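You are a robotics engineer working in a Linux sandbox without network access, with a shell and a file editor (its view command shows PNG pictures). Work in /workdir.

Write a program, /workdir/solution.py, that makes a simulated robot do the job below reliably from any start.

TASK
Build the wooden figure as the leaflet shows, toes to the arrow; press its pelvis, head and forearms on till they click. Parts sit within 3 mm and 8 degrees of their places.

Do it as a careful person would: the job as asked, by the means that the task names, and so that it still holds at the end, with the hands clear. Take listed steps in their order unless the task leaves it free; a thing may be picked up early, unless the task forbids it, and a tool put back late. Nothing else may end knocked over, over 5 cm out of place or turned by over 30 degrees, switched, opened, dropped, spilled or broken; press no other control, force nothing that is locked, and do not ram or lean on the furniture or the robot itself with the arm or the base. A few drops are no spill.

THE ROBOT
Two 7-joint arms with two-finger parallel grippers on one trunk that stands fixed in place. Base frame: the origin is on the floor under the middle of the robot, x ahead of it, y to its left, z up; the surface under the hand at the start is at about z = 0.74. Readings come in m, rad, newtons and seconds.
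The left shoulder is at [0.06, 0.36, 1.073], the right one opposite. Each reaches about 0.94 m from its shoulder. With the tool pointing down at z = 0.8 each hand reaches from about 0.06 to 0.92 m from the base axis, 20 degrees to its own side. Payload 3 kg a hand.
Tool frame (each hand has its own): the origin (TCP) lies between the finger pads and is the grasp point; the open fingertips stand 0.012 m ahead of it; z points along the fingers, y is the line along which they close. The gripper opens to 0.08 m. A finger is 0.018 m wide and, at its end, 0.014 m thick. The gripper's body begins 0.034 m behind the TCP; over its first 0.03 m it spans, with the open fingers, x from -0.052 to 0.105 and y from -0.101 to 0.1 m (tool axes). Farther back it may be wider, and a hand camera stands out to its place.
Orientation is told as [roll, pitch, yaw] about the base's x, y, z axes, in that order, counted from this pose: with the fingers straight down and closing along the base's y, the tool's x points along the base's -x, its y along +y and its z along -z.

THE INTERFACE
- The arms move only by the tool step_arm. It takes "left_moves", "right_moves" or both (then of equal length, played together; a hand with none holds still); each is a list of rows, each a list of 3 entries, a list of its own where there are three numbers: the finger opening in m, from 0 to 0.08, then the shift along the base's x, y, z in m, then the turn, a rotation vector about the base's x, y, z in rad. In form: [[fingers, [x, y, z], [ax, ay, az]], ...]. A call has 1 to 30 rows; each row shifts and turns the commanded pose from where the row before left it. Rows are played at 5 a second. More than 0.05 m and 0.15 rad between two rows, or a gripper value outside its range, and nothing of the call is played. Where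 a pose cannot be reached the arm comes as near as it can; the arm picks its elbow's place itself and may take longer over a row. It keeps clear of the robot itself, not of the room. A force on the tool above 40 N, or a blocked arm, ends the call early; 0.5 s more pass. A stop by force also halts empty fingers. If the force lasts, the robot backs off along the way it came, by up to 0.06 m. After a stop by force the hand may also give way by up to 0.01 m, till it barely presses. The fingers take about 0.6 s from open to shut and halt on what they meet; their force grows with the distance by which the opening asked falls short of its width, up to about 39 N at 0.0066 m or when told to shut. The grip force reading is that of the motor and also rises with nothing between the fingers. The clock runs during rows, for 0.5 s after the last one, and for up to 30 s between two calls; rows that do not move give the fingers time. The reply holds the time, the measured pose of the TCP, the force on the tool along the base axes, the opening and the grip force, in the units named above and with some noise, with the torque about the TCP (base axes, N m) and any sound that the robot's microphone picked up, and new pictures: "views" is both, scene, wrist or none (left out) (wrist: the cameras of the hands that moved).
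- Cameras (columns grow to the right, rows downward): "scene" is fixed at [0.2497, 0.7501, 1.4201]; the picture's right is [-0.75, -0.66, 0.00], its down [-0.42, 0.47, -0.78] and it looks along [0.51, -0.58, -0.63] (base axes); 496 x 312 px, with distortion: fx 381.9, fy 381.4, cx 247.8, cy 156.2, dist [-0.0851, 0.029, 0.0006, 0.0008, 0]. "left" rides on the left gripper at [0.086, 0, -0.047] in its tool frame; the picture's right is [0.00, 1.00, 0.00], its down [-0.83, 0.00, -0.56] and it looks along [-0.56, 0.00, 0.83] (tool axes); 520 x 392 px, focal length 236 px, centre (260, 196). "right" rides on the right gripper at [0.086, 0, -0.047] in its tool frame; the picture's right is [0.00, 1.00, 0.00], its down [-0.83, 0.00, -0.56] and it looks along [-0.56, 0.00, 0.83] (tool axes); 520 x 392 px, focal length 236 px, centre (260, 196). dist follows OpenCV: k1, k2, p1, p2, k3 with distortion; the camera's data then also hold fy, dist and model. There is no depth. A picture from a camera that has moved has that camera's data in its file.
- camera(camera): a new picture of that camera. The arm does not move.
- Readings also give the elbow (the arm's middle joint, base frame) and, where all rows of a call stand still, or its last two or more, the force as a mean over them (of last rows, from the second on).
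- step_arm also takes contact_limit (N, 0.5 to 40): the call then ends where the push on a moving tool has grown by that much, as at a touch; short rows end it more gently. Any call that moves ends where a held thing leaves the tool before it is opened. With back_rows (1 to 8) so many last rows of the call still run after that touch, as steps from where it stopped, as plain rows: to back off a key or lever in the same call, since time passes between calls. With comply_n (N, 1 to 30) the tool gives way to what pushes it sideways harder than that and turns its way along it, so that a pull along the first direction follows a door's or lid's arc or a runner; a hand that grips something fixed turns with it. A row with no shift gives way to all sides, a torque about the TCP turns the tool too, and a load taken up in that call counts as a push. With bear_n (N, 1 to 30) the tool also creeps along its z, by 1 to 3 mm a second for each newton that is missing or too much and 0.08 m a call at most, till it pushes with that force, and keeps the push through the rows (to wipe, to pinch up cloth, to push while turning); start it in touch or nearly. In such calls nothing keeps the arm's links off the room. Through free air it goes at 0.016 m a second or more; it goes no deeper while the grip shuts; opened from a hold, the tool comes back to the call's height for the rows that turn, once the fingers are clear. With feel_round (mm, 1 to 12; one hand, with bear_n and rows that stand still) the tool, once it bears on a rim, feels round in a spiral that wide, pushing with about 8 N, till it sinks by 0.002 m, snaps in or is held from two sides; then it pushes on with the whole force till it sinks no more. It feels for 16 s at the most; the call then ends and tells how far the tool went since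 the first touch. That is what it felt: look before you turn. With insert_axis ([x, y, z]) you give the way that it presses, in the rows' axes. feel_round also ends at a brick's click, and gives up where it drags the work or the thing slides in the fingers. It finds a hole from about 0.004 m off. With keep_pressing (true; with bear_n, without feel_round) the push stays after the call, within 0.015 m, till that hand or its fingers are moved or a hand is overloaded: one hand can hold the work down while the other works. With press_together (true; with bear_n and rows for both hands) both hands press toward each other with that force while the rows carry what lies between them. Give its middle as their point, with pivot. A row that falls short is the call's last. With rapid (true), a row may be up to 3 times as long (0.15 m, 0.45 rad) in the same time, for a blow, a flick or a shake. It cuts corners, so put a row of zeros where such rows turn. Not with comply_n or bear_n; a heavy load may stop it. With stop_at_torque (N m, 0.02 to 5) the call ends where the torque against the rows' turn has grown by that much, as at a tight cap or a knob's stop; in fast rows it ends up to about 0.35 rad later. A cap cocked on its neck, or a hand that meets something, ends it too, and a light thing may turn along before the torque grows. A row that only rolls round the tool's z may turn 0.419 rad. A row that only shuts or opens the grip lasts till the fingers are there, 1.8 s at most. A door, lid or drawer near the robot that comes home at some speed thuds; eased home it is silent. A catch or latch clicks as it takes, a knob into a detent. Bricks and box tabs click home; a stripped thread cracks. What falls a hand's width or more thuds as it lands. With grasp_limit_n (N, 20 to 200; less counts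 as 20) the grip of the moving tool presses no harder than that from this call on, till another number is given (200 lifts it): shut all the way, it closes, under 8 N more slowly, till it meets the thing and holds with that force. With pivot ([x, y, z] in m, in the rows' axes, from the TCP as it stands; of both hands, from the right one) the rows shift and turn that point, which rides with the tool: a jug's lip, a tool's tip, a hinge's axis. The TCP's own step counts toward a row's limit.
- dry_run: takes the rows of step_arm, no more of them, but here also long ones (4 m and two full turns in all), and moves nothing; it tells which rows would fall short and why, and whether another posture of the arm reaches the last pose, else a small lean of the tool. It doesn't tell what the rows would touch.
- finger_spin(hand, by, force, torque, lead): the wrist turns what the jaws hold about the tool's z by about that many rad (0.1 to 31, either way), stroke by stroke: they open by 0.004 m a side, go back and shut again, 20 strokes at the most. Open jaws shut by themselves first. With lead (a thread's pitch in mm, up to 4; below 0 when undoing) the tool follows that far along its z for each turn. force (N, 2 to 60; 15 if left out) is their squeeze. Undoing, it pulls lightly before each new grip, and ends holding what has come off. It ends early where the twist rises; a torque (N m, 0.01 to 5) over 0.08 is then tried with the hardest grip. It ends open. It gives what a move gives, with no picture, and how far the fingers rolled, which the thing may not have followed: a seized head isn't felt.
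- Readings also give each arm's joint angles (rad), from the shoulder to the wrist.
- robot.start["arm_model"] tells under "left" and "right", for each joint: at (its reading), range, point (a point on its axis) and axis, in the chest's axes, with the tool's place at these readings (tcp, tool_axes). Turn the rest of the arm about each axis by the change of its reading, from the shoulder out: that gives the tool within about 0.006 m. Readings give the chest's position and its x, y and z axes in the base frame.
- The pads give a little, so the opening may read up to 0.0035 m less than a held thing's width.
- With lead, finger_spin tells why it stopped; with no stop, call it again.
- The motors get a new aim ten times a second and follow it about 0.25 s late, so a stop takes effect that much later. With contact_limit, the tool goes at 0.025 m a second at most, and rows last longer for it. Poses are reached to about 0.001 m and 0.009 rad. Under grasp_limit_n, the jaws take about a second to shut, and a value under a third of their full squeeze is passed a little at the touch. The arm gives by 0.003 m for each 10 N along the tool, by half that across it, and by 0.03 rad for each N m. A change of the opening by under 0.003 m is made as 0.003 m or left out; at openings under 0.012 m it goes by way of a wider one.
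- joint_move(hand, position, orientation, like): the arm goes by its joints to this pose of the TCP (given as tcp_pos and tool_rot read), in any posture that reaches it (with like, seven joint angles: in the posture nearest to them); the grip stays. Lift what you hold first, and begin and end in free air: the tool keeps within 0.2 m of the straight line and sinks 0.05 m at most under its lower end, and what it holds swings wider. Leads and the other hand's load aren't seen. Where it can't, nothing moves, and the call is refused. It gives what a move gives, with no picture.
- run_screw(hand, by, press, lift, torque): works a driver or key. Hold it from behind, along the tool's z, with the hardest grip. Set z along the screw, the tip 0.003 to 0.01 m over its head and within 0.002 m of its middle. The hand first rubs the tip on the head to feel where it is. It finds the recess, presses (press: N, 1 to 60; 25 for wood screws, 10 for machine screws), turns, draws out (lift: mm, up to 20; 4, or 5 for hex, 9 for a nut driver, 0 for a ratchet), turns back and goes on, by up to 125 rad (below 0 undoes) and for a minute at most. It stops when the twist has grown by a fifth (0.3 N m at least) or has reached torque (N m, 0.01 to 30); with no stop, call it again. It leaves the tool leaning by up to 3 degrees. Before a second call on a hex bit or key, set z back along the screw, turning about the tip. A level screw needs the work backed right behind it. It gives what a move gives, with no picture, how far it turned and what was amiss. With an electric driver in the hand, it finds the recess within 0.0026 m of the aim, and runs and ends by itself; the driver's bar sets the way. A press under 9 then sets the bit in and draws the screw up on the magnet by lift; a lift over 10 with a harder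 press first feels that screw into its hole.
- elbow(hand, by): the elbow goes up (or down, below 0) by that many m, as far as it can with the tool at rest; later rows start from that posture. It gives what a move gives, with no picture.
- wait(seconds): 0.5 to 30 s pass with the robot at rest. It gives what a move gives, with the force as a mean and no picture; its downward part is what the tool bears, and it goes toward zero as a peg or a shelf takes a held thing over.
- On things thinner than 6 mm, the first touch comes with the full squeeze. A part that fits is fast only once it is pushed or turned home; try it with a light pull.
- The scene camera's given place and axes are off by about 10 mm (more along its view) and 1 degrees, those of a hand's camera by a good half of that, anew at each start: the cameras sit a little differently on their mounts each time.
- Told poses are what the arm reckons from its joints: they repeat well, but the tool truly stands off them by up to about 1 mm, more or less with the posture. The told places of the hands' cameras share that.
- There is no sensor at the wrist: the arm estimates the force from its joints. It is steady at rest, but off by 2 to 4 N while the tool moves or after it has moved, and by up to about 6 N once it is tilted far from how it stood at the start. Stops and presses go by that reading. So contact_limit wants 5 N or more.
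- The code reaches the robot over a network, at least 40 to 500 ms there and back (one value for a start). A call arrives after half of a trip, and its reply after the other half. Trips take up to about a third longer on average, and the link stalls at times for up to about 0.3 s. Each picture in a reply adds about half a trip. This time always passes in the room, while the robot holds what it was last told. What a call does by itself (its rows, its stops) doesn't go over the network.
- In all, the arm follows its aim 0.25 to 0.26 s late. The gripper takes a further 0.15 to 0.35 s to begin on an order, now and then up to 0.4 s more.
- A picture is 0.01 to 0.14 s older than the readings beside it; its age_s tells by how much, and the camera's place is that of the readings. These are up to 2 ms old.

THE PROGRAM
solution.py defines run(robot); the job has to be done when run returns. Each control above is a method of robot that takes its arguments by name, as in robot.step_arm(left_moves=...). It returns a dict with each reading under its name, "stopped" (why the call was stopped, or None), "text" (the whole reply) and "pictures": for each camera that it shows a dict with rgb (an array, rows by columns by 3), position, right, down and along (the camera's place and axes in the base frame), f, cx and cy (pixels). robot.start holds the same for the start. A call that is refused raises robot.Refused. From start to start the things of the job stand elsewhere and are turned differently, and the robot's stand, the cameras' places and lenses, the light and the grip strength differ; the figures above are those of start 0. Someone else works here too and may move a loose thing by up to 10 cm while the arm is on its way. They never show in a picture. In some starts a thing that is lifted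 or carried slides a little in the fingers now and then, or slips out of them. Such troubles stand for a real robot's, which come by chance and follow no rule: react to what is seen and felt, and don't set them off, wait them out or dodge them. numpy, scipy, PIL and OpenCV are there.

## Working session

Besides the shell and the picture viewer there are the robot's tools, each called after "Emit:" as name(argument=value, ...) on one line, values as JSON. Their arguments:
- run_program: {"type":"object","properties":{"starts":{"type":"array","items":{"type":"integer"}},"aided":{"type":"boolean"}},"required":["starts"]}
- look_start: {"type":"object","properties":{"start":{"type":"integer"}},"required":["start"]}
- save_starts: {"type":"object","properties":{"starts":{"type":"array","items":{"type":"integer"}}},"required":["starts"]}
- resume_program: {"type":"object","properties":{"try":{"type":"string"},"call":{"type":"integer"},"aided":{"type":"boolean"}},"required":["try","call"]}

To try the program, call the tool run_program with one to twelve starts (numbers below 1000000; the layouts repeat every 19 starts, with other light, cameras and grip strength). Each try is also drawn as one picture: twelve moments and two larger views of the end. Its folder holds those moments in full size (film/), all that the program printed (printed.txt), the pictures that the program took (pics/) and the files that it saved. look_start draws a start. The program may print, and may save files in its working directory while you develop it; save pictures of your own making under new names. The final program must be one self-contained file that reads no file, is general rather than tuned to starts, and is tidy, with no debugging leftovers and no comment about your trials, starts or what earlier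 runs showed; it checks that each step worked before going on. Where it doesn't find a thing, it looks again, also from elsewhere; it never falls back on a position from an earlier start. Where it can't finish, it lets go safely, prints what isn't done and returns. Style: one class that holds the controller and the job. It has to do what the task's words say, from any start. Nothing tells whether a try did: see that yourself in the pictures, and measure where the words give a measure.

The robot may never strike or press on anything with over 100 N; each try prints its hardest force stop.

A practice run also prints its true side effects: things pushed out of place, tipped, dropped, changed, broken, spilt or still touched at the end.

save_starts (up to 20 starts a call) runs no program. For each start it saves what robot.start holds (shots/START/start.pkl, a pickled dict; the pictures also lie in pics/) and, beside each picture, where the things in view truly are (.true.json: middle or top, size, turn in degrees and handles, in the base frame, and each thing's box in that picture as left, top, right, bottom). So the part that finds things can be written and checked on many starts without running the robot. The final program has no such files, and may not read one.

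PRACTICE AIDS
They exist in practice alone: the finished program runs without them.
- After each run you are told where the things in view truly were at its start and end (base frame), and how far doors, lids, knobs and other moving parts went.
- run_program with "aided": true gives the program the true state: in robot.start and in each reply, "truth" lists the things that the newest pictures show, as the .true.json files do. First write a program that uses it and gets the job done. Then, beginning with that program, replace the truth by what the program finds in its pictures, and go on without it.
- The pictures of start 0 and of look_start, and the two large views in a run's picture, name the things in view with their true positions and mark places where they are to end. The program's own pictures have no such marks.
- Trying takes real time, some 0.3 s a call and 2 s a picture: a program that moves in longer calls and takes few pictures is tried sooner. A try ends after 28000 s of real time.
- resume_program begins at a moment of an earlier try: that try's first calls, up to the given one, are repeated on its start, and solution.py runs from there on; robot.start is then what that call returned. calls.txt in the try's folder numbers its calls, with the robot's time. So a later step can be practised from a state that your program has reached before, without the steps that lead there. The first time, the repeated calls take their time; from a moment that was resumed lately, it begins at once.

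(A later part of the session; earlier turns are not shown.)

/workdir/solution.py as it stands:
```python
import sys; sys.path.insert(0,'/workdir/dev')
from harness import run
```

```bash
cd /workdir; rm -f dev/resume.txt dev/last.txt; export OPENBLAS_NUM_THREADS=1; python3 dev/build.py; cp solution.py dev/built_057.py; python3 -c "import solution"; wc solution.py; diff dev/built_050.py dev/built_057.py | cut -c1-220 | head -250
```

```text
2399 152848 147
  2399  15331 152848 solution.py
1012c1012
<         self.unseen = np.zeros((0, 3))
---
>         self.unseen, self.in_doubt, self.searches = np.zeros((0, 3)), False, 0
1019d1018
<         self.in_doubt, self.searches = False, 0
1216,1218c1215,1216
<             reply = self.call("joint_move", hand=hand, position=list(T[:3, 3]), orientation=euler(T[:3, :3]), like=list(q))
<             if reply["stopped"]:
<                 raise RuntimeError(f"the arm was stopped on its way: {reply['stopped']}")
---
>             start = self.joints(hand)
>             self.heed(hand, start, self.call("joint_move", hand=hand, position=list(T[:3, 3]), orientation=euler(T[:3, :3]), like=list(q)))
1220a1219,1237
>     def heed(self, hand, start, reply):
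>         """Give up if a move through free air was stopped; after a knock the hand backs off, and all places are in doubt."""
>         if reply["stopped"] and "held thing" in reply["stopped"]:
>             raise RuntimeError(f"something has slipped out of the {hand} hand")
>         if reply["stopped"]:
>             self.in_doubt, self.base.sure = True, False
>             if self.way_out[hand] is None:
>                 self.back_off(hand, start)
>             raise RuntimeError(f"the {hand} arm has met something on its way")
> 
>     def back_off(self, hand, start):
>         """Draw a hand gently back the way that it came from a posture and, if there is room, up over the base's rods."""
>         track = forward(self.arms[hand], np.linspace(self.joints(hand), start, 60))[2]
>         *_, back = itertools.takewhile(lambda T: close(track[0], T, 0.06, 0.5), track)
>         back = self.tool(hand) @ inv(track[0]) @ back
>         rising = [shifted(back, rise * Z) for rise in np.linspace(0, max(TABLE + 0.26 - back[2, 3], 0), 8)]
>         free = self.gripper_room(rising, self.width(hand), self.obstacles()).min() > 0.003
>         self.slide(hand, back, rising[-1] if free else back, contact_limit=15)
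> 
1239a1257
>         start = self.joints(hand)
1244,1245c1262
<         if reply["stopped"]:
<             raise RuntimeError(f"the hand was stopped on its way: {reply['stopped']}")
---
>         self.heed(hand, start, reply)
1295c1312
<     def overview(self, hand):
---
>     def overview(self, hand, survey=SURVEY):
1298c1315
<         for eye, at, heading in SURVEY:
---
>         for eye, at, heading in survey:
1308c1325
<                     self.opening[hand] = OPEN
---
>                     self.opening[hand] = 0.0 if self.held[hand] else OPEN
1333,1334c1350
<     def take_stock(self, views):
<         """Find the figure and all loose parts anew."""
---
>     def locate_base(self, views):
1337a1354,1363
>             self.base.sure = True
> 
>     def seek_base(self, hand):
>         """Look for the base from over its last known place; the hand keeps what it holds."""
>         x, y = self.base.T[:2, 3] * [1, HANDS[hand]]
>         self.locate_base(self.overview(hand, [((x - 0.02, y + aside, 1.13), (x + 0.06, y), (1, 0)) for aside in (0.1, -0.03)]))
> 
>     def take_stock(self, views):
>         """Find the figure and all loose parts anew."""
>         self.locate_base(views)
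1795a1822,1823
>                 if not self.base.sure and part is not self.base:
>                     self.seek_base(hand)
```

Emit:
run_program(starts=[155,156,157,158,159,160,161,162,163,164,165,166])

```text
start 155: the program ran to its end; ended at 1311 s after 571 calls; force stops 0; side effects: none; picture: runs/057_start155/film.png
truly, at the start (base frame, m): figure base middle [0.535, 0.093, 0.832], turned 96.0 degrees; figure foot middle [0.385, 0.021, 0.747], turned 13.0 degrees; figure shin middle [0.602, 0.3, 0.777], turned -13.0 degrees; knee ball middle [0.366, 0.199, 0.747], turned -178.0 degrees; figure thigh middle [0.389, 0.095, 0.769], turned -68.0 degrees; figure foot middle [0.552, 0.523, 0.747], turned 137.0 degrees; figure shin middle [0.409, 0.17, 0.769], turned 70.0 degrees; knee ball middle [0.547, 0.218, 0.747], turned -18.0 degrees; figure thigh middle [0.448, 0.26, 0.769], turned 89.0 degrees; waist ball middle [0.337, -0.177, 0.748], turned -86.0 degrees; figure chest middle [0.748, -0.175, 0.77], turned -74.0 degrees; figure neck middle [0.67, -0.069, 0.746], turned 110.0 degrees; upper arm middle [0.306, 0.104, 0.77], turned 124.0 degrees; upper arm middle [0.39, -0.04, 0.77], turned 105.0 degrees; figure pelvis middle [0.571, -0.038, 0.75], turned -106.0 degrees; figure head middle [0.653, -0.377, 0.753], turned -104.0 degrees
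truly, at the end (base frame, m): figure base middle [0.597, 0.0, 0.832], turned -90.0 degrees; figure foot middle [0.584, -0.014, 0.769], turned -88.0 degrees; figure shin middle [0.597, 0.014, 0.806], turned -45.0 degrees; knee ball middle [0.597, -0.014, 0.842], turned 106.0 degrees; figure thigh middle [0.597, -0.014, 0.878], turned -60.0 degrees; figure foot middle [0.584, 0.014, 0.769], turned -90.0 degrees; figure shin middle [0.597, -0.014, 0.806], turned 136.0 degrees; knee ball middle [0.597, 0.014, 0.842], turned -30.0 degrees; figure thigh middle [0.597, 0.014, 0.878], turned 137.0 degrees; waist ball middle [0.597, 0.0, 0.948], turned -52.0 degrees; figure chest middle [0.597, 0.0, 0.986], turned -90.0 degrees; figure neck middle [0.597, 0.0, 1.014], turned 121.0 degrees; upper arm middle [0.597, -0.059, 1.022], turned -176.0 degrees; upper arm middle [0.597, 0.06, 1.022], turned 155.0 degrees; figure pelvis middle [0.597, 0.0, 0.971], turned 91.0 degrees; figure head middle [0.597, 0.0, 1.041], turned 122.0 degrees
Mishap: something has slipped out of the right hand.
The figure is built.

start 156: the program ran to its end; ended at 1198 s after 506 calls; force stops 0; side effects: none; picture: runs/057_start156/film.png
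truly, at the start (base frame, m): figure base middle [0.733, -0.073, 0.832], turned -157.0 degrees; figure foot middle [0.641, 0.233, 0.747], turned 23.0 degrees; figure shin middle [0.636, 0.339, 0.769], turned -13.0 degrees; knee ball middle [0.647, 0.134, 0.747], turned -93.0 degrees; figure thigh middle [0.583, 0.173, 0.769], turned -46.0 degrees; figure foot middle [0.576, 0.346, 0.747], turned -115.0 degrees; figure shin middle [0.614, 0.002, 0.769], turned 44.0 degrees; knee ball middle [0.543, -0.036, 0.747], turned -171.0 degrees; figure thigh middle [0.597, 0.048, 0.769], turned 88.0 degrees; waist ball middle [0.715, 0.065, 0.748], turned 159.0 degrees; figure chest middle [0.922, -0.382, 0.77], turned 3.0 degrees; figure neck middle [0.544, -0.38, 0.746], turned -78.0 degrees; upper arm middle [0.731, -0.482, 0.77], turned 78.0 degrees; upper arm middle [0.887, -0.302, 0.77], turned 82.0 degrees; figure pelvis middle [0.883, 0.016, 0.75], turned 152.0 degrees; figure head middle [0.85, -0.335, 0.754], turned 140.0 degrees
truly, at the end (base frame, m): figure base middle [0.634, 0.0, 0.832], turned -90.0 degrees; figure foot middle [0.621, 0.014, 0.769], turned -90.0 degrees; figure shin middle [0.634, 0.014, 0.806], turned -48.0 degrees; knee ball middle [0.634, 0.014, 0.842], turned -120.0 degrees; figure thigh middle [0.634, -0.014, 0.878], turned -153.0 degrees; figure foot middle [0.621, -0.013, 0.769], turned -91.0 degrees; figure shin middle [0.634, -0.014, 0.806], turned 63.0 degrees; knee ball middle [0.634, -0.014, 0.842], turned -162.0 degrees; figure thigh middle [0.634, 0.014, 0.878], turned 108.0 degrees; waist ball middle [0.633, 0.0, 0.948], turned 164.0 degrees; figure chest middle [0.633, 0.0, 0.986], turned 90.0 degrees; figure neck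 middle [0.634, 0.0, 1.014], turned 4.0 degrees; upper arm middle [0.633, -0.059, 1.022], turned 14.0 degrees; upper arm middle [0.634, 0.059, 1.022], turned 17.0 degrees; figure pelvis middle [0.634, 0.0, 0.971], turned 89.0 degrees; figure head middle [0.634, 0.0, 1.041], turned 42.0 degrees
The figure is built.

start 157: the program ran to its end; ended at 1786 s after 687 calls; force stops 1, the hardest at 40 N; side effects: none; picture: runs/057_start157/film.png
truly, at the start (base frame, m): figure base middle [0.707, -0.04, 0.832], turned -74.0 degrees; figure foot middle [0.569, -0.111, 0.747], turned -177.0 degrees; figure shin middle [0.852, -0.026, 0.769], turned 178.0 degrees; knee ball middle [0.644, 0.079, 0.747], turned 31.0 degrees; figure thigh middle [0.551, 0.073, 0.769], turned 132.0 degrees; figure foot middle [0.622, 0.168, 0.747], turned -160.0 degrees; figure shin middle [0.564, 0.124, 0.769], turned -179.0 degrees; knee ball middle [0.528, 0.337, 0.747], turned -96.0 degrees; figure thigh middle [0.744, 0.214, 0.777], turned 103.0 degrees; waist ball middle [0.709, -0.422, 0.756], turned -53.0 degrees; figure chest middle [0.912, -0.133, 0.77], turned 141.0 degrees; figure neck middle [0.819, -0.219, 0.754], turned -47.0 degrees; upper arm middle [0.789, -0.151, 0.77], turned 157.0 degrees; upper arm middle [0.864, -0.226, 0.77], turned -58.0 degrees; figure pelvis middle [0.783, -0.211, 0.757], turned 163.0 degrees; figure head middle [0.554, -0.219, 0.753], turned 54.0 degrees
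truly, at the end (base frame, m): figure base middle [0.625, 0.0, 0.832], turned -89.0 degrees; figure foot middle [0.612, 0.014, 0.769], turned -92.0 degrees; figure shin middle [0.625, -0.014, 0.806], turned -111.0 degrees; knee ball middle [0.625, -0.014, 0.842], turned 14.0 degrees; figure thigh middle [0.625, -0.014, 0.878], turned 104.0 degrees; figure foot middle [0.613, -0.014, 0.769], turned -89.0 degrees; figure shin middle [0.624, 0.014, 0.806], turned -145.0 degrees; knee ball middle [0.624, 0.014, 0.842], turned -121.0 degrees; figure thigh middle [0.625, 0.014, 0.878], turned 105.0 degrees; waist ball middle [0.625, 0.0, 0.948], turned -13.0 degrees; figure chest middle [0.625, 0.0, 0.986], turned -89.0 degrees; figure neck middle [0.625, 0.0, 1.014], turned 32.0 degrees; upper arm middle [0.625, -0.06, 1.022], turned 142.0 degrees; figure pelvis middle [0.625, 0.0, 0.971], turned 90.0 degrees; figure head middle [0.625, 0.0, 1.041], turned 150.0 degrees; figure forearm middle [0.625, -0.104, 1.057], turned -98.0 degrees
Mishap: the base is not where it was.
Mishap: the fingers met something on their way to the knee.
Mishap: the pelvis can't be brought to its place in this grip.
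Mishap: the forearm can't be brought to its place in this grip.
Mishap: something has slipped out of the right hand.
The figure is built.

start 158: the program ran to its end; ended at 1216 s after 503 calls; force stops 0; side effects: none; picture: runs/057_start158/film.png
truly, at the start (base frame, m): figure base middle [0.72, 0.047, 0.832], turned -166.0 degrees; figure foot middle [0.531, 0.48, 0.747], turned 34.0 degrees; figure shin middle [0.607, 0.25, 0.769], turned 40.0 degrees; knee ball middle [0.774, 0.235, 0.755], turned 39.0 degrees; figure thigh middle [0.671, 0.163, 0.769], turned 31.0 degrees; figure foot middle [0.616, 0.375, 0.747], turned -84.0 degrees; figure shin middle [0.666, 0.238, 0.769], turned 71.0 degrees; knee ball middle [0.847, 0.058, 0.747], turned -143.0 degrees; figure thigh middle [0.828, 0.263, 0.777], turned 118.0 degrees; waist ball middle [0.694, -0.213, 0.756], turned 57.0 degrees; figure chest middle [0.749, -0.414, 0.77], turned -142.0 degrees; figure neck middle [0.856, -0.214, 0.746], turned 144.0 degrees; upper arm middle [0.547, -0.189, 0.77], turned -44.0 degrees; upper arm middle [0.598, -0.035, 0.77], turned 83.0 degrees; figure pelvis middle [0.601, -0.438, 0.75], turned -42.0 degrees; figure head middle [0.846, -0.032, 0.753], turned -148.0 degrees
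truly, at the end (base frame, m): figure base middle [0.603, -0.002, 0.832], turned -91.0 degrees; figure foot middle [0.59, -0.016, 0.769], turned -88.0 degrees; figure shin middle [0.603, 0.012, 0.806], turned 34.0 degrees; knee ball middle [0.603, 0.012, 0.842], turned -10.0 degrees; figure thigh middle [0.602, -0.016, 0.878], turned -22.0 degrees; figure foot middle [0.59, 0.012, 0.769], turned -88.0 degrees; figure shin middle [0.602, -0.016, 0.806], turned 86.0 degrees; knee ball middle [0.603, -0.016, 0.842], turned -56.0 degrees; figure thigh middle [0.603, 0.013, 0.878], turned 82.0 degrees; waist ball middle [0.603, -0.001, 0.948], turned 76.0 degrees; figure chest middle [0.603, -0.002, 0.986], turned -89.0 degrees; figure neck middle [0.602, -0.002, 1.014], turned 113.0 degrees; upper arm middle [0.602, 0.058, 1.022], turned -13.0 degrees; upper arm middle [0.603, -0.061, 1.022], turned 6.0 degrees; figure pelvis middle [0.603, -0.002, 0.971], turned 90.0 degrees; figure head middle [0.603, -0.002, 1.041], turned 173.0 degrees
Mishap: the knee lies otherwise than it seemed.
The figure is built.

start 159: the program ran to its end; ended at 1375 s after 556 calls; force stops 0; side effects: none; picture: runs/057_start159/film.png
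truly, at the start (base frame, m): figure base middle [0.73, 0.02, 0.832], turned -90.0 degrees; figure foot middle [0.605, 0.202, 0.747], turned 94.0 degrees; figure shin middle [0.882, -0.013, 0.769], turned -130.0 degrees; knee ball middle [0.837, 0.127, 0.747], turned -27.0 degrees; figure thigh middle [0.568, 0.442, 0.769], turned 132.0 degrees; figure foot middle [0.605, 0.105, 0.747], turned -145.0 degrees; figure shin middle [0.574, -0.117, 0.769], turned 61.0 degrees; knee ball middle [0.57, 0.16, 0.747], turned 163.0 degrees; figure thigh middle [0.66, 0.149, 0.769], turned 171.0 degrees; waist ball middle [0.692, -0.112, 0.748], turned 177.0 degrees; figure chest middle [0.546, -0.361, 0.77], turned 98.0 degrees; figure neck middle [0.872, -0.094, 0.746], turned -129.0 degrees; upper arm middle [0.542, -0.232, 0.77], turned 150.0 degrees; upper arm middle [0.538, -0.062, 0.77], turned 47.0 degrees; figure pelvis middle [0.62, -0.015, 0.75], turned -1.0 degrees; figure head middle [0.685, -0.173, 0.761], turned -12.0 degrees
truly, at the end (base frame, m): figure base middle [0.625, -0.02, 0.832], turned -90.0 degrees; figure foot middle [0.612, -0.006, 0.769], turned -91.0 degrees; figure shin middle [0.625, -0.034, 0.806], turned -116.0 degrees; knee ball middle [0.625, -0.034, 0.842], turned 17.0 degrees; figure thigh middle [0.624, -0.006, 0.878], turned 84.0 degrees; figure foot middle [0.612, -0.034, 0.769], turned -89.0 degrees; figure shin middle [0.624, -0.006, 0.806], turned 155.0 degrees; knee ball middle [0.624, -0.006, 0.842], turned 166.0 degrees; figure thigh middle [0.625, -0.034, 0.878], turned 168.0 degrees; waist ball middle [0.624, -0.02, 0.948], turned 171.0 degrees; figure chest middle [0.624, -0.02, 0.986], turned 91.0 degrees; figure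 neck middle [0.624, -0.02, 1.014], turned -151.0 degrees; upper arm middle [0.626, -0.079, 1.022], turned 78.0 degrees; upper arm middle [0.623, 0.039, 1.022], turned 53.0 degrees; figure pelvis middle [0.625, -0.02, 0.971], turned 90.0 degrees; figure head middle [0.625, -0.021, 1.041], turned -174.0 degrees
The figure is built.

start 160: the program ran to its end; ended at 1188 s after 507 calls; force stops 0; side effects: none; picture: runs/057_start160/film.png
truly, at the start (base frame, m): figure base middle [0.849, -0.052, 0.832], turned 81.0 degrees; figure foot middle [0.83, 0.377, 0.747], turned -76.0 degrees; figure shin middle [0.786, 0.168, 0.777], turned -18.0 degrees; knee ball middle [0.603, 0.353, 0.747], turned -105.0 degrees; figure thigh middle [0.551, 0.314, 0.769], turned 165.0 degrees; figure foot middle [0.552, 0.204, 0.747], turned 172.0 degrees; figure shin middle [0.632, 0.012, 0.769], turned -112.0 degrees; knee ball middle [0.598, 0.151, 0.747], turned -73.0 degrees; figure thigh middle [0.629, 0.087, 0.769], turned -135.0 degrees; waist ball middle [0.707, -0.095, 0.748], turned -87.0 degrees; figure chest middle [0.733, -0.389, 0.778], turned -108.0 degrees; figure neck middle [0.523, -0.236, 0.746], turned 86.0 degrees; upper arm middle [0.753, -0.152, 0.748], turned -3.0 degrees; upper arm middle [0.58, -0.372, 0.77], turned 23.0 degrees; figure pelvis middle [0.613, -0.135, 0.752], turned -163.0 degrees; figure head middle [0.549, -0.091, 0.753], turned 41.0 degrees
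truly, at the end (base frame, m): figure base middle [0.604, 0.029, 0.832], turned -90.0 degrees; figure foot middle [0.591, 0.043, 0.769], turned -90.0 degrees; figure shin middle [0.604, 0.015, 0.806], turned -37.0 degrees; knee ball middle [0.603, 0.043, 0.842], turned -142.0 degrees; figure thigh middle [0.603, 0.043, 0.878], turned 169.0 degrees; figure foot middle [0.591, 0.015, 0.769], turned -89.0 degrees; figure shin middle [0.603, 0.043, 0.806], turned -96.0 degrees; knee ball middle [0.604, 0.015, 0.842], turned -89.0 degrees; figure thigh middle [0.604, 0.015, 0.878], turned -143.0 degrees; waist ball middle [0.604, 0.029, 0.948], turned -81.0 degrees; figure chest middle [0.604, 0.029, 0.986], turned -90.0 degrees; figure neck middle [0.603, 0.029, 1.014], turned 148.0 degrees; upper arm middle [0.604, -0.03, 1.022], turned -53.0 degrees; upper arm middle [0.604, 0.089, 1.022], turned 134.0 degrees; figure pelvis middle [0.604, 0.029, 0.971], turned 90.0 degrees; figure head middle [0.603, 0.029, 1.041], turned 103.0 degrees
The figure is built.

start 161: the program ran to its end; ended at 1318 s after 574 calls; force stops 0; side effects: none; picture: runs/057_start161/film.png
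truly, at the start (base frame, m): figure base middle [0.867, 0.024, 0.832], turned 179.0 degrees; figure foot middle [0.755, 0.115, 0.747], turned 122.0 degrees; figure shin middle [0.778, 0.205, 0.769], turned 14.0 degrees; knee ball middle [0.617, 0.293, 0.747], turned -162.0 degrees; figure thigh middle [0.563, 0.377, 0.769], turned -1.0 degrees; figure foot middle [0.713, 0.186, 0.747], turned -7.0 degrees; figure shin middle [0.746, 0.344, 0.777], turned -133.0 degrees; knee ball middle [0.575, 0.33, 0.747], turned -42.0 degrees; figure thigh middle [0.674, 0.518, 0.769], turned 131.0 degrees; waist ball middle [0.675, 0.085, 0.748], turned 35.0 degrees; figure chest middle [0.888, -0.162, 0.77], turned 175.0 degrees; figure neck middle [0.608, 0.035, 0.746], turned 70.0 degrees; upper arm middle [0.535, -0.23, 0.77], turned 167.0 degrees; upper arm middle [0.636, -0.388, 0.77], turned 124.0 degrees; figure pelvis middle [0.727, -0.011, 0.75], turned 25.0 degrees; figure head middle [0.76, -0.271, 0.761], turned -66.0 degrees
truly, at the end (base frame, m): figure base middle [0.583, -0.002, 0.832], turned -86.0 degrees; figure foot middle [0.57, 0.011, 0.769], turned -86.0 degrees; figure shin middle [0.584, -0.016, 0.806], turned -23.0 degrees; knee ball middle [0.584, -0.016, 0.842], turned 176.0 degrees; figure thigh middle [0.584, -0.016, 0.878], turned -17.0 degrees; figure foot middle [0.572, -0.016, 0.769], turned -87.0 degrees; figure shin middle [0.583, 0.012, 0.806], turned -135.0 degrees; knee ball middle [0.583, 0.012, 0.842], turned -41.0 degrees; figure thigh middle [0.582, 0.012, 0.878], turned 112.0 degrees; waist ball middle [0.583, -0.001, 0.948], turned 33.0 degrees; figure chest middle [0.583, -0.002, 0.986], turned -87.0 degrees; figure neck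 middle [0.584, -0.002, 1.014], turned 96.0 degrees; upper arm middle [0.58, 0.058, 1.022], turned -179.0 degrees; upper arm middle [0.586, -0.061, 1.022], turned 50.0 degrees; figure pelvis middle [0.583, -0.002, 0.971], turned 95.0 degrees; figure head middle [0.583, -0.002, 1.041], turned 124.0 degrees
Mishap: the neck is not where it was.
The figure is built.

start 162: the program ran to its end; ended at 1241 s after 523 calls; force stops 0; side effects: none; picture: runs/057_start162/film.png
truly, at the start (base frame, m): figure base middle [0.753, -0.004, 0.832], turned -93.0 degrees; figure foot middle [0.593, -0.062, 0.747], turned 28.0 degrees; figure shin middle [0.662, 0.122, 0.769], turned 47.0 degrees; knee ball middle [0.808, 0.138, 0.747], turned -176.0 degrees; figure thigh middle [0.671, 0.376, 0.777], turned -173.0 degrees; figure foot middle [0.766, 0.148, 0.747], turned -179.0 degrees; figure shin middle [0.556, 0.348, 0.769], turned 6.0 degrees; knee ball middle [0.795, 0.478, 0.747], turned 71.0 degrees; figure thigh middle [0.702, 0.173, 0.769], turned -120.0 degrees; waist ball middle [0.79, -0.321, 0.756], turned -114.0 degrees; figure chest middle [0.914, -0.126, 0.77], turned 35.0 degrees; figure neck middle [0.577, -0.207, 0.746], turned 40.0 degrees; upper arm middle [0.596, 0.152, 0.77], turned -134.0 degrees; upper arm middle [0.525, -0.128, 0.77], turned 7.0 degrees; figure pelvis middle [0.651, -0.169, 0.754], turned -147.0 degrees; figure head middle [0.728, -0.232, 0.761], turned -159.0 degrees
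truly, at the end (base frame, m): figure base middle [0.604, 0.0, 0.832], turned -90.0 degrees; figure foot middle [0.592, 0.013, 0.769], turned -89.0 degrees; figure shin middle [0.604, -0.014, 0.806], turned 39.0 degrees; knee ball middle [0.604, -0.014, 0.842], turned 156.0 degrees; figure thigh middle [0.604, 0.014, 0.878], turned 136.0 degrees; figure foot middle [0.592, -0.014, 0.769], turned -90.0 degrees; figure shin middle [0.604, 0.014, 0.806], turned 26.0 degrees; knee ball middle [0.604, 0.014, 0.842], turned 34.0 degrees; figure thigh middle [0.604, -0.014, 0.878], turned 171.0 degrees; waist ball middle [0.604, -0.001, 0.948], turned -84.0 degrees; figure chest middle [0.604, 0.0, 0.986], turned -89.0 degrees; figure neck middle [0.604, 0.0, 1.014], turned 52.0 degrees; upper arm middle [0.602, 0.059, 1.022], turned -154.0 degrees; upper arm middle [0.605, -0.06, 1.022], turned -28.0 degrees; figure pelvis middle [0.604, 0.0, 0.971], turned 89.0 degrees; figure head middle [0.604, 0.0, 1.041], turned -94.0 degrees
Mishap: the forearm can't be brought to its place in this grip.
The figure is built.

start 163: the program ran to its end; ended at 1213 s after 516 calls; force stops 0; side effects: none; picture: runs/057_start163/film.png
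truly, at the start (base frame, m): figure base middle [0.672, -0.025, 0.832], turned 104.0 degrees; figure foot middle [0.523, 0.239, 0.747], turned 148.0 degrees; figure shin middle [0.666, 0.445, 0.769], turned 161.0 degrees; knee ball middle [0.76, 0.119, 0.747], turned 38.0 degrees; figure thigh middle [0.606, 0.377, 0.769], turned -17.0 degrees; figure foot middle [0.8, 0.033, 0.747], turned 75.0 degrees; figure shin middle [0.589, 0.207, 0.769], turned -43.0 degrees; knee ball middle [0.554, 0.166, 0.747], turned 175.0 degrees; figure thigh middle [0.639, 0.171, 0.769], turned 154.0 degrees; waist ball middle [0.891, -0.34, 0.748], turned -111.0 degrees; figure chest middle [0.93, -0.124, 0.77], turned -163.0 degrees; figure neck middle [0.797, -0.424, 0.746], turned -125.0 degrees; upper arm middle [0.851, -0.039, 0.77], turned -153.0 degrees; upper arm middle [0.619, -0.159, 0.778], turned 6.0 degrees; figure pelvis middle [0.686, -0.479, 0.75], turned -74.0 degrees; figure head middle [0.541, -0.314, 0.753], turned 131.0 degrees
truly, at the end (base frame, m): figure base middle [0.604, 0.0, 0.832], turned -90.0 degrees; figure foot middle [0.591, -0.015, 0.769], turned -88.0 degrees; figure shin middle [0.604, 0.014, 0.806], turned 159.0 degrees; knee ball middle [0.604, -0.014, 0.842], turned 20.0 degrees; figure thigh middle [0.604, 0.014, 0.878], turned -55.0 degrees; figure foot middle [0.591, 0.014, 0.769], turned -91.0 degrees; figure shin middle [0.603, -0.014, 0.806], turned -53.0 degrees; knee ball middle [0.604, 0.014, 0.842], turned 161.0 degrees; figure thigh middle [0.604, -0.014, 0.878], turned 122.0 degrees; waist ball middle [0.604, 0.0, 0.948], turned -126.0 degrees; figure chest middle [0.604, 0.0, 0.986], turned 90.0 degrees; figure neck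 middle [0.604, 0.0, 1.014], turned -34.0 degrees; upper arm middle [0.604, -0.059, 1.022], turned 26.0 degrees; upper arm middle [0.603, 0.06, 1.022], turned -74.0 degrees; figure pelvis middle [0.604, 0.0, 0.971], turned 90.0 degrees; figure head middle [0.604, 0.0, 1.041], turned 140.0 degrees
The figure is built.

start 164: the program ran to its end; ended at 1604 s after 641 calls; force stops 0; side effects: none; picture: runs/057_start164/film.png
truly, at the start (base frame, m): figure base middle [0.719, 0.022, 0.832], turned 176.0 degrees; figure foot middle [0.643, 0.231, 0.747], turned 7.0 degrees; figure shin middle [0.845, 0.032, 0.769], turned -146.0 degrees; knee ball middle [0.723, 0.131, 0.747], turned 161.0 degrees; figure thigh middle [0.639, 0.166, 0.769], turned 137.0 degrees; figure foot middle [0.773, 0.436, 0.747], turned 20.0 degrees; figure shin middle [0.533, 0.235, 0.769], turned 154.0 degrees; knee ball middle [0.598, 0.301, 0.747], turned -24.0 degrees; figure thigh middle [0.61, 0.063, 0.769], turned 98.0 degrees; waist ball middle [0.665, -0.423, 0.748], turned -64.0 degrees; figure chest middle [0.861, -0.041, 0.77], turned 12.0 degrees; figure neck middle [0.568, -0.019, 0.746], turned 50.0 degrees; upper arm middle [0.747, -0.242, 0.778], turned 153.0 degrees; upper arm middle [0.864, -0.15, 0.77], turned 46.0 degrees; figure pelvis middle [0.784, -0.461, 0.75], turned 112.0 degrees; figure head middle [0.62, -0.12, 0.753], turned 157.0 degrees
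truly, at the end (base frame, m): figure base middle [0.605, 0.001, 0.832], turned -90.0 degrees; figure foot middle [0.593, -0.013, 0.769], turned -88.0 degrees; figure shin middle [0.605, -0.013, 0.806], turned -178.0 degrees; knee ball middle [0.605, -0.013, 0.842], turned 107.0 degrees; figure thigh middle [0.605, -0.013, 0.878], turned 122.0 degrees; figure foot middle [0.593, 0.015, 0.769], turned -91.0 degrees; figure shin middle [0.605, 0.015, 0.806], turned -159.0 degrees; knee ball middle [0.605, 0.015, 0.842], turned -35.0 degrees; figure thigh middle [0.605, 0.015, 0.878], turned 67.0 degrees; waist ball middle [0.605, 0.001, 0.948], turned -41.0 degrees; figure chest middle [0.605, 0.001, 0.986], turned 92.0 degrees; figure neck middle [0.605, 0.001, 1.014], turned 116.0 degrees; upper arm middle [0.603, 0.06, 1.022], turned 178.0 degrees; upper arm middle [0.608, -0.058, 1.022], turned 19.0 degrees; figure pelvis middle [0.605, 0.001, 0.971], turned 90.0 degrees; figure head middle [0.606, 0.001, 1.041], turned -98.0 degrees
Mishap: the base has slid too far in the fingers.
Mishap: the head can't be brought to its place in this grip.
Mishap: the upper arm can't be brought to its place in this grip.
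Mishap: the upper arm can't be brought to its place in this grip.
Mishap: the upper arm has slid too far in the fingers.
The figure is built.

start 165: the program ran to its end; ended at 1516 s after 531 calls; force stops 0; side effects: none; picture: runs/057_start165/film.png
truly, at the start (base frame, m): figure base middle [0.775, -0.109, 0.832], turned 29.0 degrees; figure foot middle [0.58, -0.049, 0.747], turned -179.0 degrees; figure shin middle [0.422, 0.102, 0.769], turned 46.0 degrees; knee ball middle [0.537, 0.044, 0.747], turned 35.0 degrees; figure thigh middle [0.689, 0.348, 0.769], turned -19.0 degrees; figure foot middle [0.372, -0.009, 0.747], turned 169.0 degrees; figure shin middle [0.54, -0.045, 0.769], turned -155.0 degrees; knee ball middle [0.481, 0.137, 0.747], turned -102.0 degrees; figure thigh middle [0.376, 0.257, 0.769], turned 9.0 degrees; waist ball middle [0.65, 0.042, 0.748], turned 149.0 degrees; figure chest middle [0.38, -0.226, 0.77], turned 97.0 degrees; figure neck middle [0.674, -0.272, 0.746], turned -5.0 degrees; upper arm middle [0.559, -0.202, 0.77], turned -47.0 degrees; upper arm middle [0.704, -0.349, 0.77], turned 24.0 degrees; figure pelvis middle [0.549, -0.132, 0.75], turned -99.0 degrees; figure head middle [0.645, -0.519, 0.754], turned -100.0 degrees
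truly, at the end (base frame, m): figure base middle [0.634, 0.001, 0.832], turned -92.0 degrees; figure foot middle [0.622, 0.015, 0.769], turned -93.0 degrees; figure shin middle [0.633, -0.013, 0.806], turned 7.0 degrees; knee ball middle [0.633, -0.013, 0.842], turned 5.0 degrees; figure thigh middle [0.634, 0.015, 0.878], turned -27.0 degrees; figure foot middle [0.621, -0.013, 0.769], turned -89.0 degrees; figure shin middle [0.635, 0.015, 0.806], turned -133.0 degrees; knee ball middle [0.634, 0.015, 0.842], turned -112.0 degrees; figure thigh middle [0.633, -0.013, 0.878], turned -74.0 degrees; waist ball middle [0.634, 0.0, 0.948], turned 86.0 degrees; figure chest middle [0.634, 0.001, 0.986], turned 87.0 degrees; figure neck middle [0.633, 0.001, 1.014], turned 4.0 degrees; upper arm middle [0.631, -0.059, 1.022], turned -30.0 degrees; upper arm middle [0.637, 0.06, 1.022], turned 28.0 degrees; figure pelvis middle [0.634, 0.001, 0.971], turned 89.0 degrees; figure head middle [0.634, 0.001, 1.041], turned 149.0 degrees
Mishap: the fingers didn't close on the chest.
Mishap: the chest is not where it was.
The figure is built.

start 166: the program ran to its end; ended at 1309 s after 518 calls; force stops 0; side effects: none; picture: runs/057_start166/film.png
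truly, at the start (base frame, m): figure base middle [0.67, -0.167, 0.832], turned 163.0 degrees; figure foot middle [0.533, -0.012, 0.747], turned 154.0 degrees; figure shin middle [0.463, 0.094, 0.769], turned 115.0 degrees; knee ball middle [0.685, 0.165, 0.755], turned -38.0 degrees; figure thigh middle [0.439, 0.256, 0.769], turned -19.0 degrees; figure foot middle [0.607, 0.306, 0.747], turned -168.0 degrees; figure shin middle [0.484, -0.09, 0.769], turned 150.0 degrees; knee ball middle [0.547, 0.231, 0.747], turned -43.0 degrees; figure thigh middle [0.602, 0.361, 0.769], turned -104.0 degrees; waist ball middle [0.706, -0.301, 0.756], turned 179.0 degrees; figure chest middle [0.637, -0.485, 0.778], turned 85.0 degrees; figure neck middle [0.804, -0.143, 0.746], turned -58.0 degrees; upper arm middle [0.44, -0.287, 0.77], turned -31.0 degrees; upper arm middle [0.434, -0.081, 0.77], turned -71.0 degrees; figure pelvis middle [0.459, -0.42, 0.752], turned -62.0 degrees; figure head middle [0.794, -0.342, 0.753], turned -165.0 degrees
truly, at the end (base frame, m): figure base middle [0.605, -0.026, 0.832], turned -87.0 degrees; figure foot middle [0.592, -0.013, 0.769], turned -86.0 degrees; figure shin middle [0.606, -0.04, 0.806], turned 73.0 degrees; knee ball middle [0.606, -0.04, 0.842], turned -49.0 degrees; figure thigh middle [0.606, -0.04, 0.878], turned -3.0 degrees; figure foot middle [0.593, -0.041, 0.769], turned -85.0 degrees; figure shin middle [0.605, -0.012, 0.806], turned 174.0 degrees; knee ball middle [0.604, -0.012, 0.842], turned -59.0 degrees; figure thigh middle [0.604, -0.013, 0.878], turned -120.0 degrees; waist ball middle [0.605, -0.027, 0.948], turned -150.0 degrees; figure chest middle [0.605, -0.026, 0.986], turned 91.0 degrees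; figure neck middle [0.605, -0.027, 1.014], turned -79.0 degrees; upper arm middle [0.605, -0.086, 1.022], turned -124.0 degrees; figure pelvis middle [0.605, -0.026, 0.971], turned 92.0 degrees; figure head middle [0.605, -0.026, 1.041], turned 126.0 degrees; figure forearm middle [0.604, -0.13, 1.057], turned -91.0 degrees
The figure is built.
```

```bash
cd /workdir
cmp solution.py dev/built_057.py && echo same; cd dev; export OPENBLAS_NUM_THREADS=1; cat ends.py; python3 ends.py '057_start*'; ls ../runs | tail -14; for d in ../runs/057_start*; do echo $d; cat $d/printed.txt | cut -c1-200; done
```

```text
same
"""ends.py 'RUNGLOB' [n]: the last n pictures of each run in one sheet"""
import glob,sys,cv2,numpy as np
n=int(sys.argv[2]) if len(sys.argv)>2 else 2; tiles=[]
for run in sorted(glob.glob('/workdir/runs/'+sys.argv[1]),key=lambda r:int(r.split('start')[1])):
    for f in sorted(glob.glob(run+'/pics/*.png'),key=lambda f:int(f.split('/')[-1].split('_')[0]))[-n:]:
        im=cv2.imread(f)[:,100:420]; cv2.putText(im,run.split('start')[1]+' '+f.split('/')[-1][:-4],(4,14),0,0.45,(0,255,255),1); tiles.append(im)
c=min(len(tiles),6 if len(tiles)>8 else 4); tiles+=[0*tiles[0]]*(-len(tiles)%c)
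cv2.imwrite('/workdir/v/a.png',np.vstack([np.hstack(tiles[k:k+c]) for k in range(0,len(tiles),c)]))
055_start152
056_start152
057_start155
057_start156
057_start157
057_start158
057_start159
057_start160
057_start161
057_start162
057_start163
057_start164
057_start165
057_start166
../runs/057_start155
Mishap: something has slipped out of the right hand.
The figure is built.
../runs/057_start156
The figure is built.
../runs/057_start157
Mishap: the base is not where it was.
Mishap: the fingers met something on their way to the knee.
Mishap: the pelvis can't be brought to its place in this grip.
Mishap: the forearm can't be brought to its place in this grip.
Mishap: something has slipped out of the right hand.
The figure is built.
../runs/057_start158
Mishap: the knee lies otherwise than it seemed.
The figure is built.
../runs/057_start159
The figure is built.
../runs/057_start160
The figure is built.
../runs/057_start161
Mishap: the neck is not where it was.
The figure is built.
../runs/057_start162
Mishap: the forearm can't be brought to its place in this grip.
The figure is built.
../runs/057_start163
The figure is built.
../runs/057_start164
Mishap: the base has slid too far in the fingers.
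Mishap: the head can't be brought to its place in this grip.
Mishap: the upper arm can't be brought to its place in this grip.
Mishap: the upper arm can't be brought to its place in this grip.
Mishap: the upper arm has slid too far in the fingers.
The figure is built.
../runs/057_start165
Mishap: the fingers didn't close on the chest.
Mishap: the chest is not where it was.
The figure is built.
../runs/057_start166
The figure is built.
```

View /workdir/v/a.png

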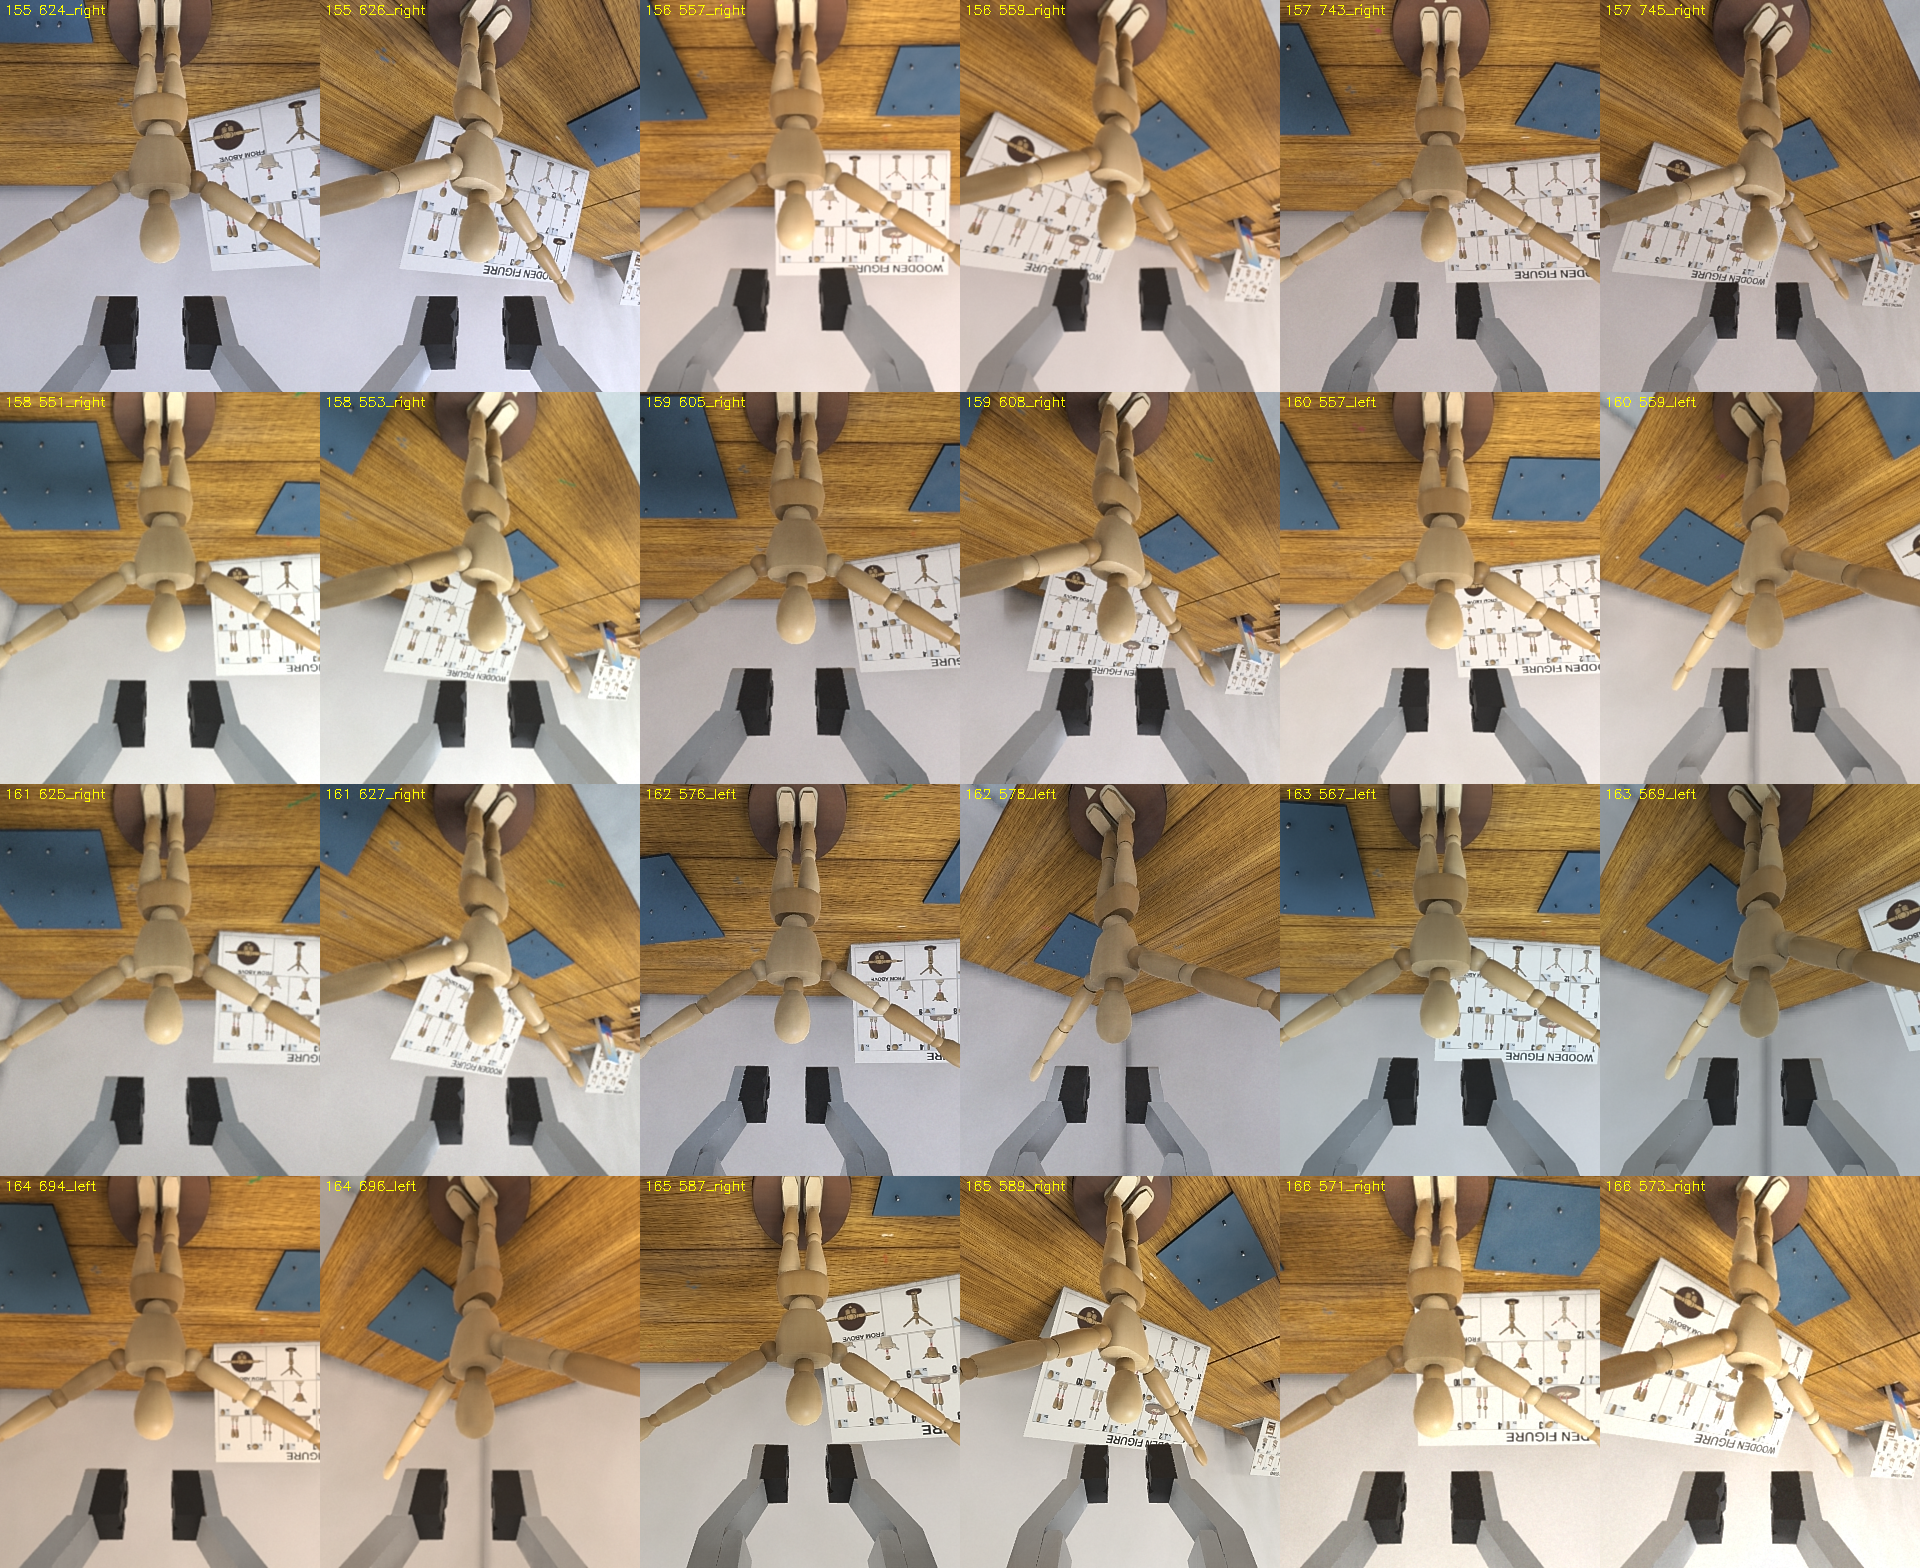

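View /workdir/runs/057_start157/film.png

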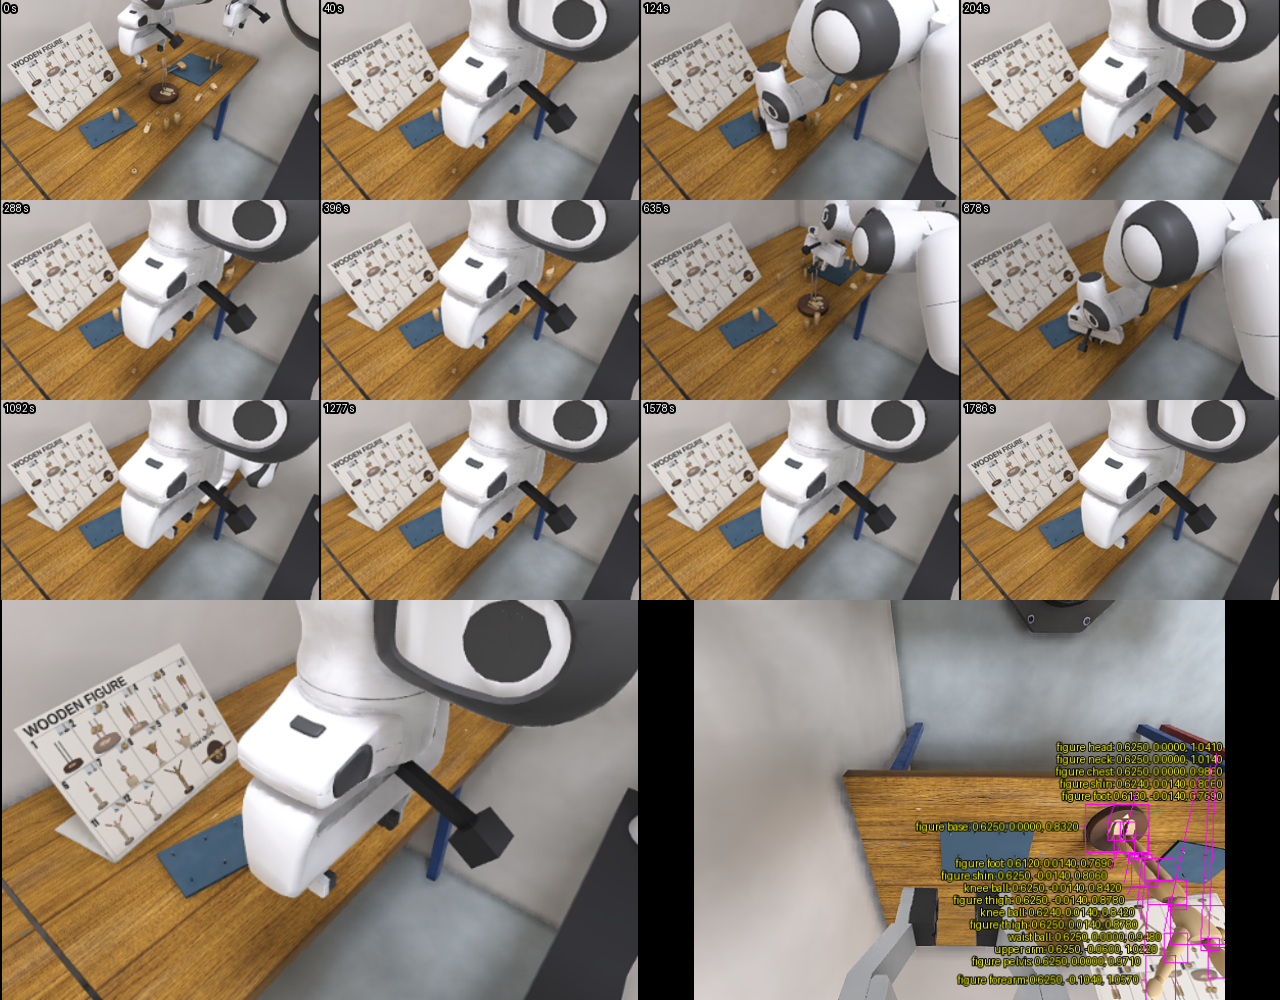

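```bash
cd /workdir; ls runs/057_start157 | head; head -5 runs/057_start157/calls.txt | cut -c1-300; for d in runs/057_start*; do echo $d clicks: $(grep -ci click $d/calls.txt) thuds: $(grep -ci thud $d/calls.txt); done; grep -n -i -E "force|stop" runs/057_start157/calls.txt | cut -c1-260 | head -20
```

```text
calls.txt
film
film.png
pics
printed.txt
solution.py
1 2.1 s joint_move
2 4.9 s joint_move
3 6.7 s step_arm
4 8.9 s joint_move
5 9.9 s step_arm
runs/057_start155 clicks: 0 thuds: 0
runs/057_start156 clicks: 0 thuds: 0
runs/057_start157 clicks: 0 thuds: 0
runs/057_start158 clicks: 0 thuds: 0
runs/057_start159 clicks: 0 thuds: 0
runs/057_start160 clicks: 0 thuds: 0
runs/057_start161 clicks: 0 thuds: 0
runs/057_start162 clicks: 0 thuds: 0
runs/057_start163 clicks: 0 thuds: 0
runs/057_start164 clicks: 0 thuds: 0
runs/057_start165 clicks: 0 thuds: 0
runs/057_start166 clicks: 0 thuds: 0
```

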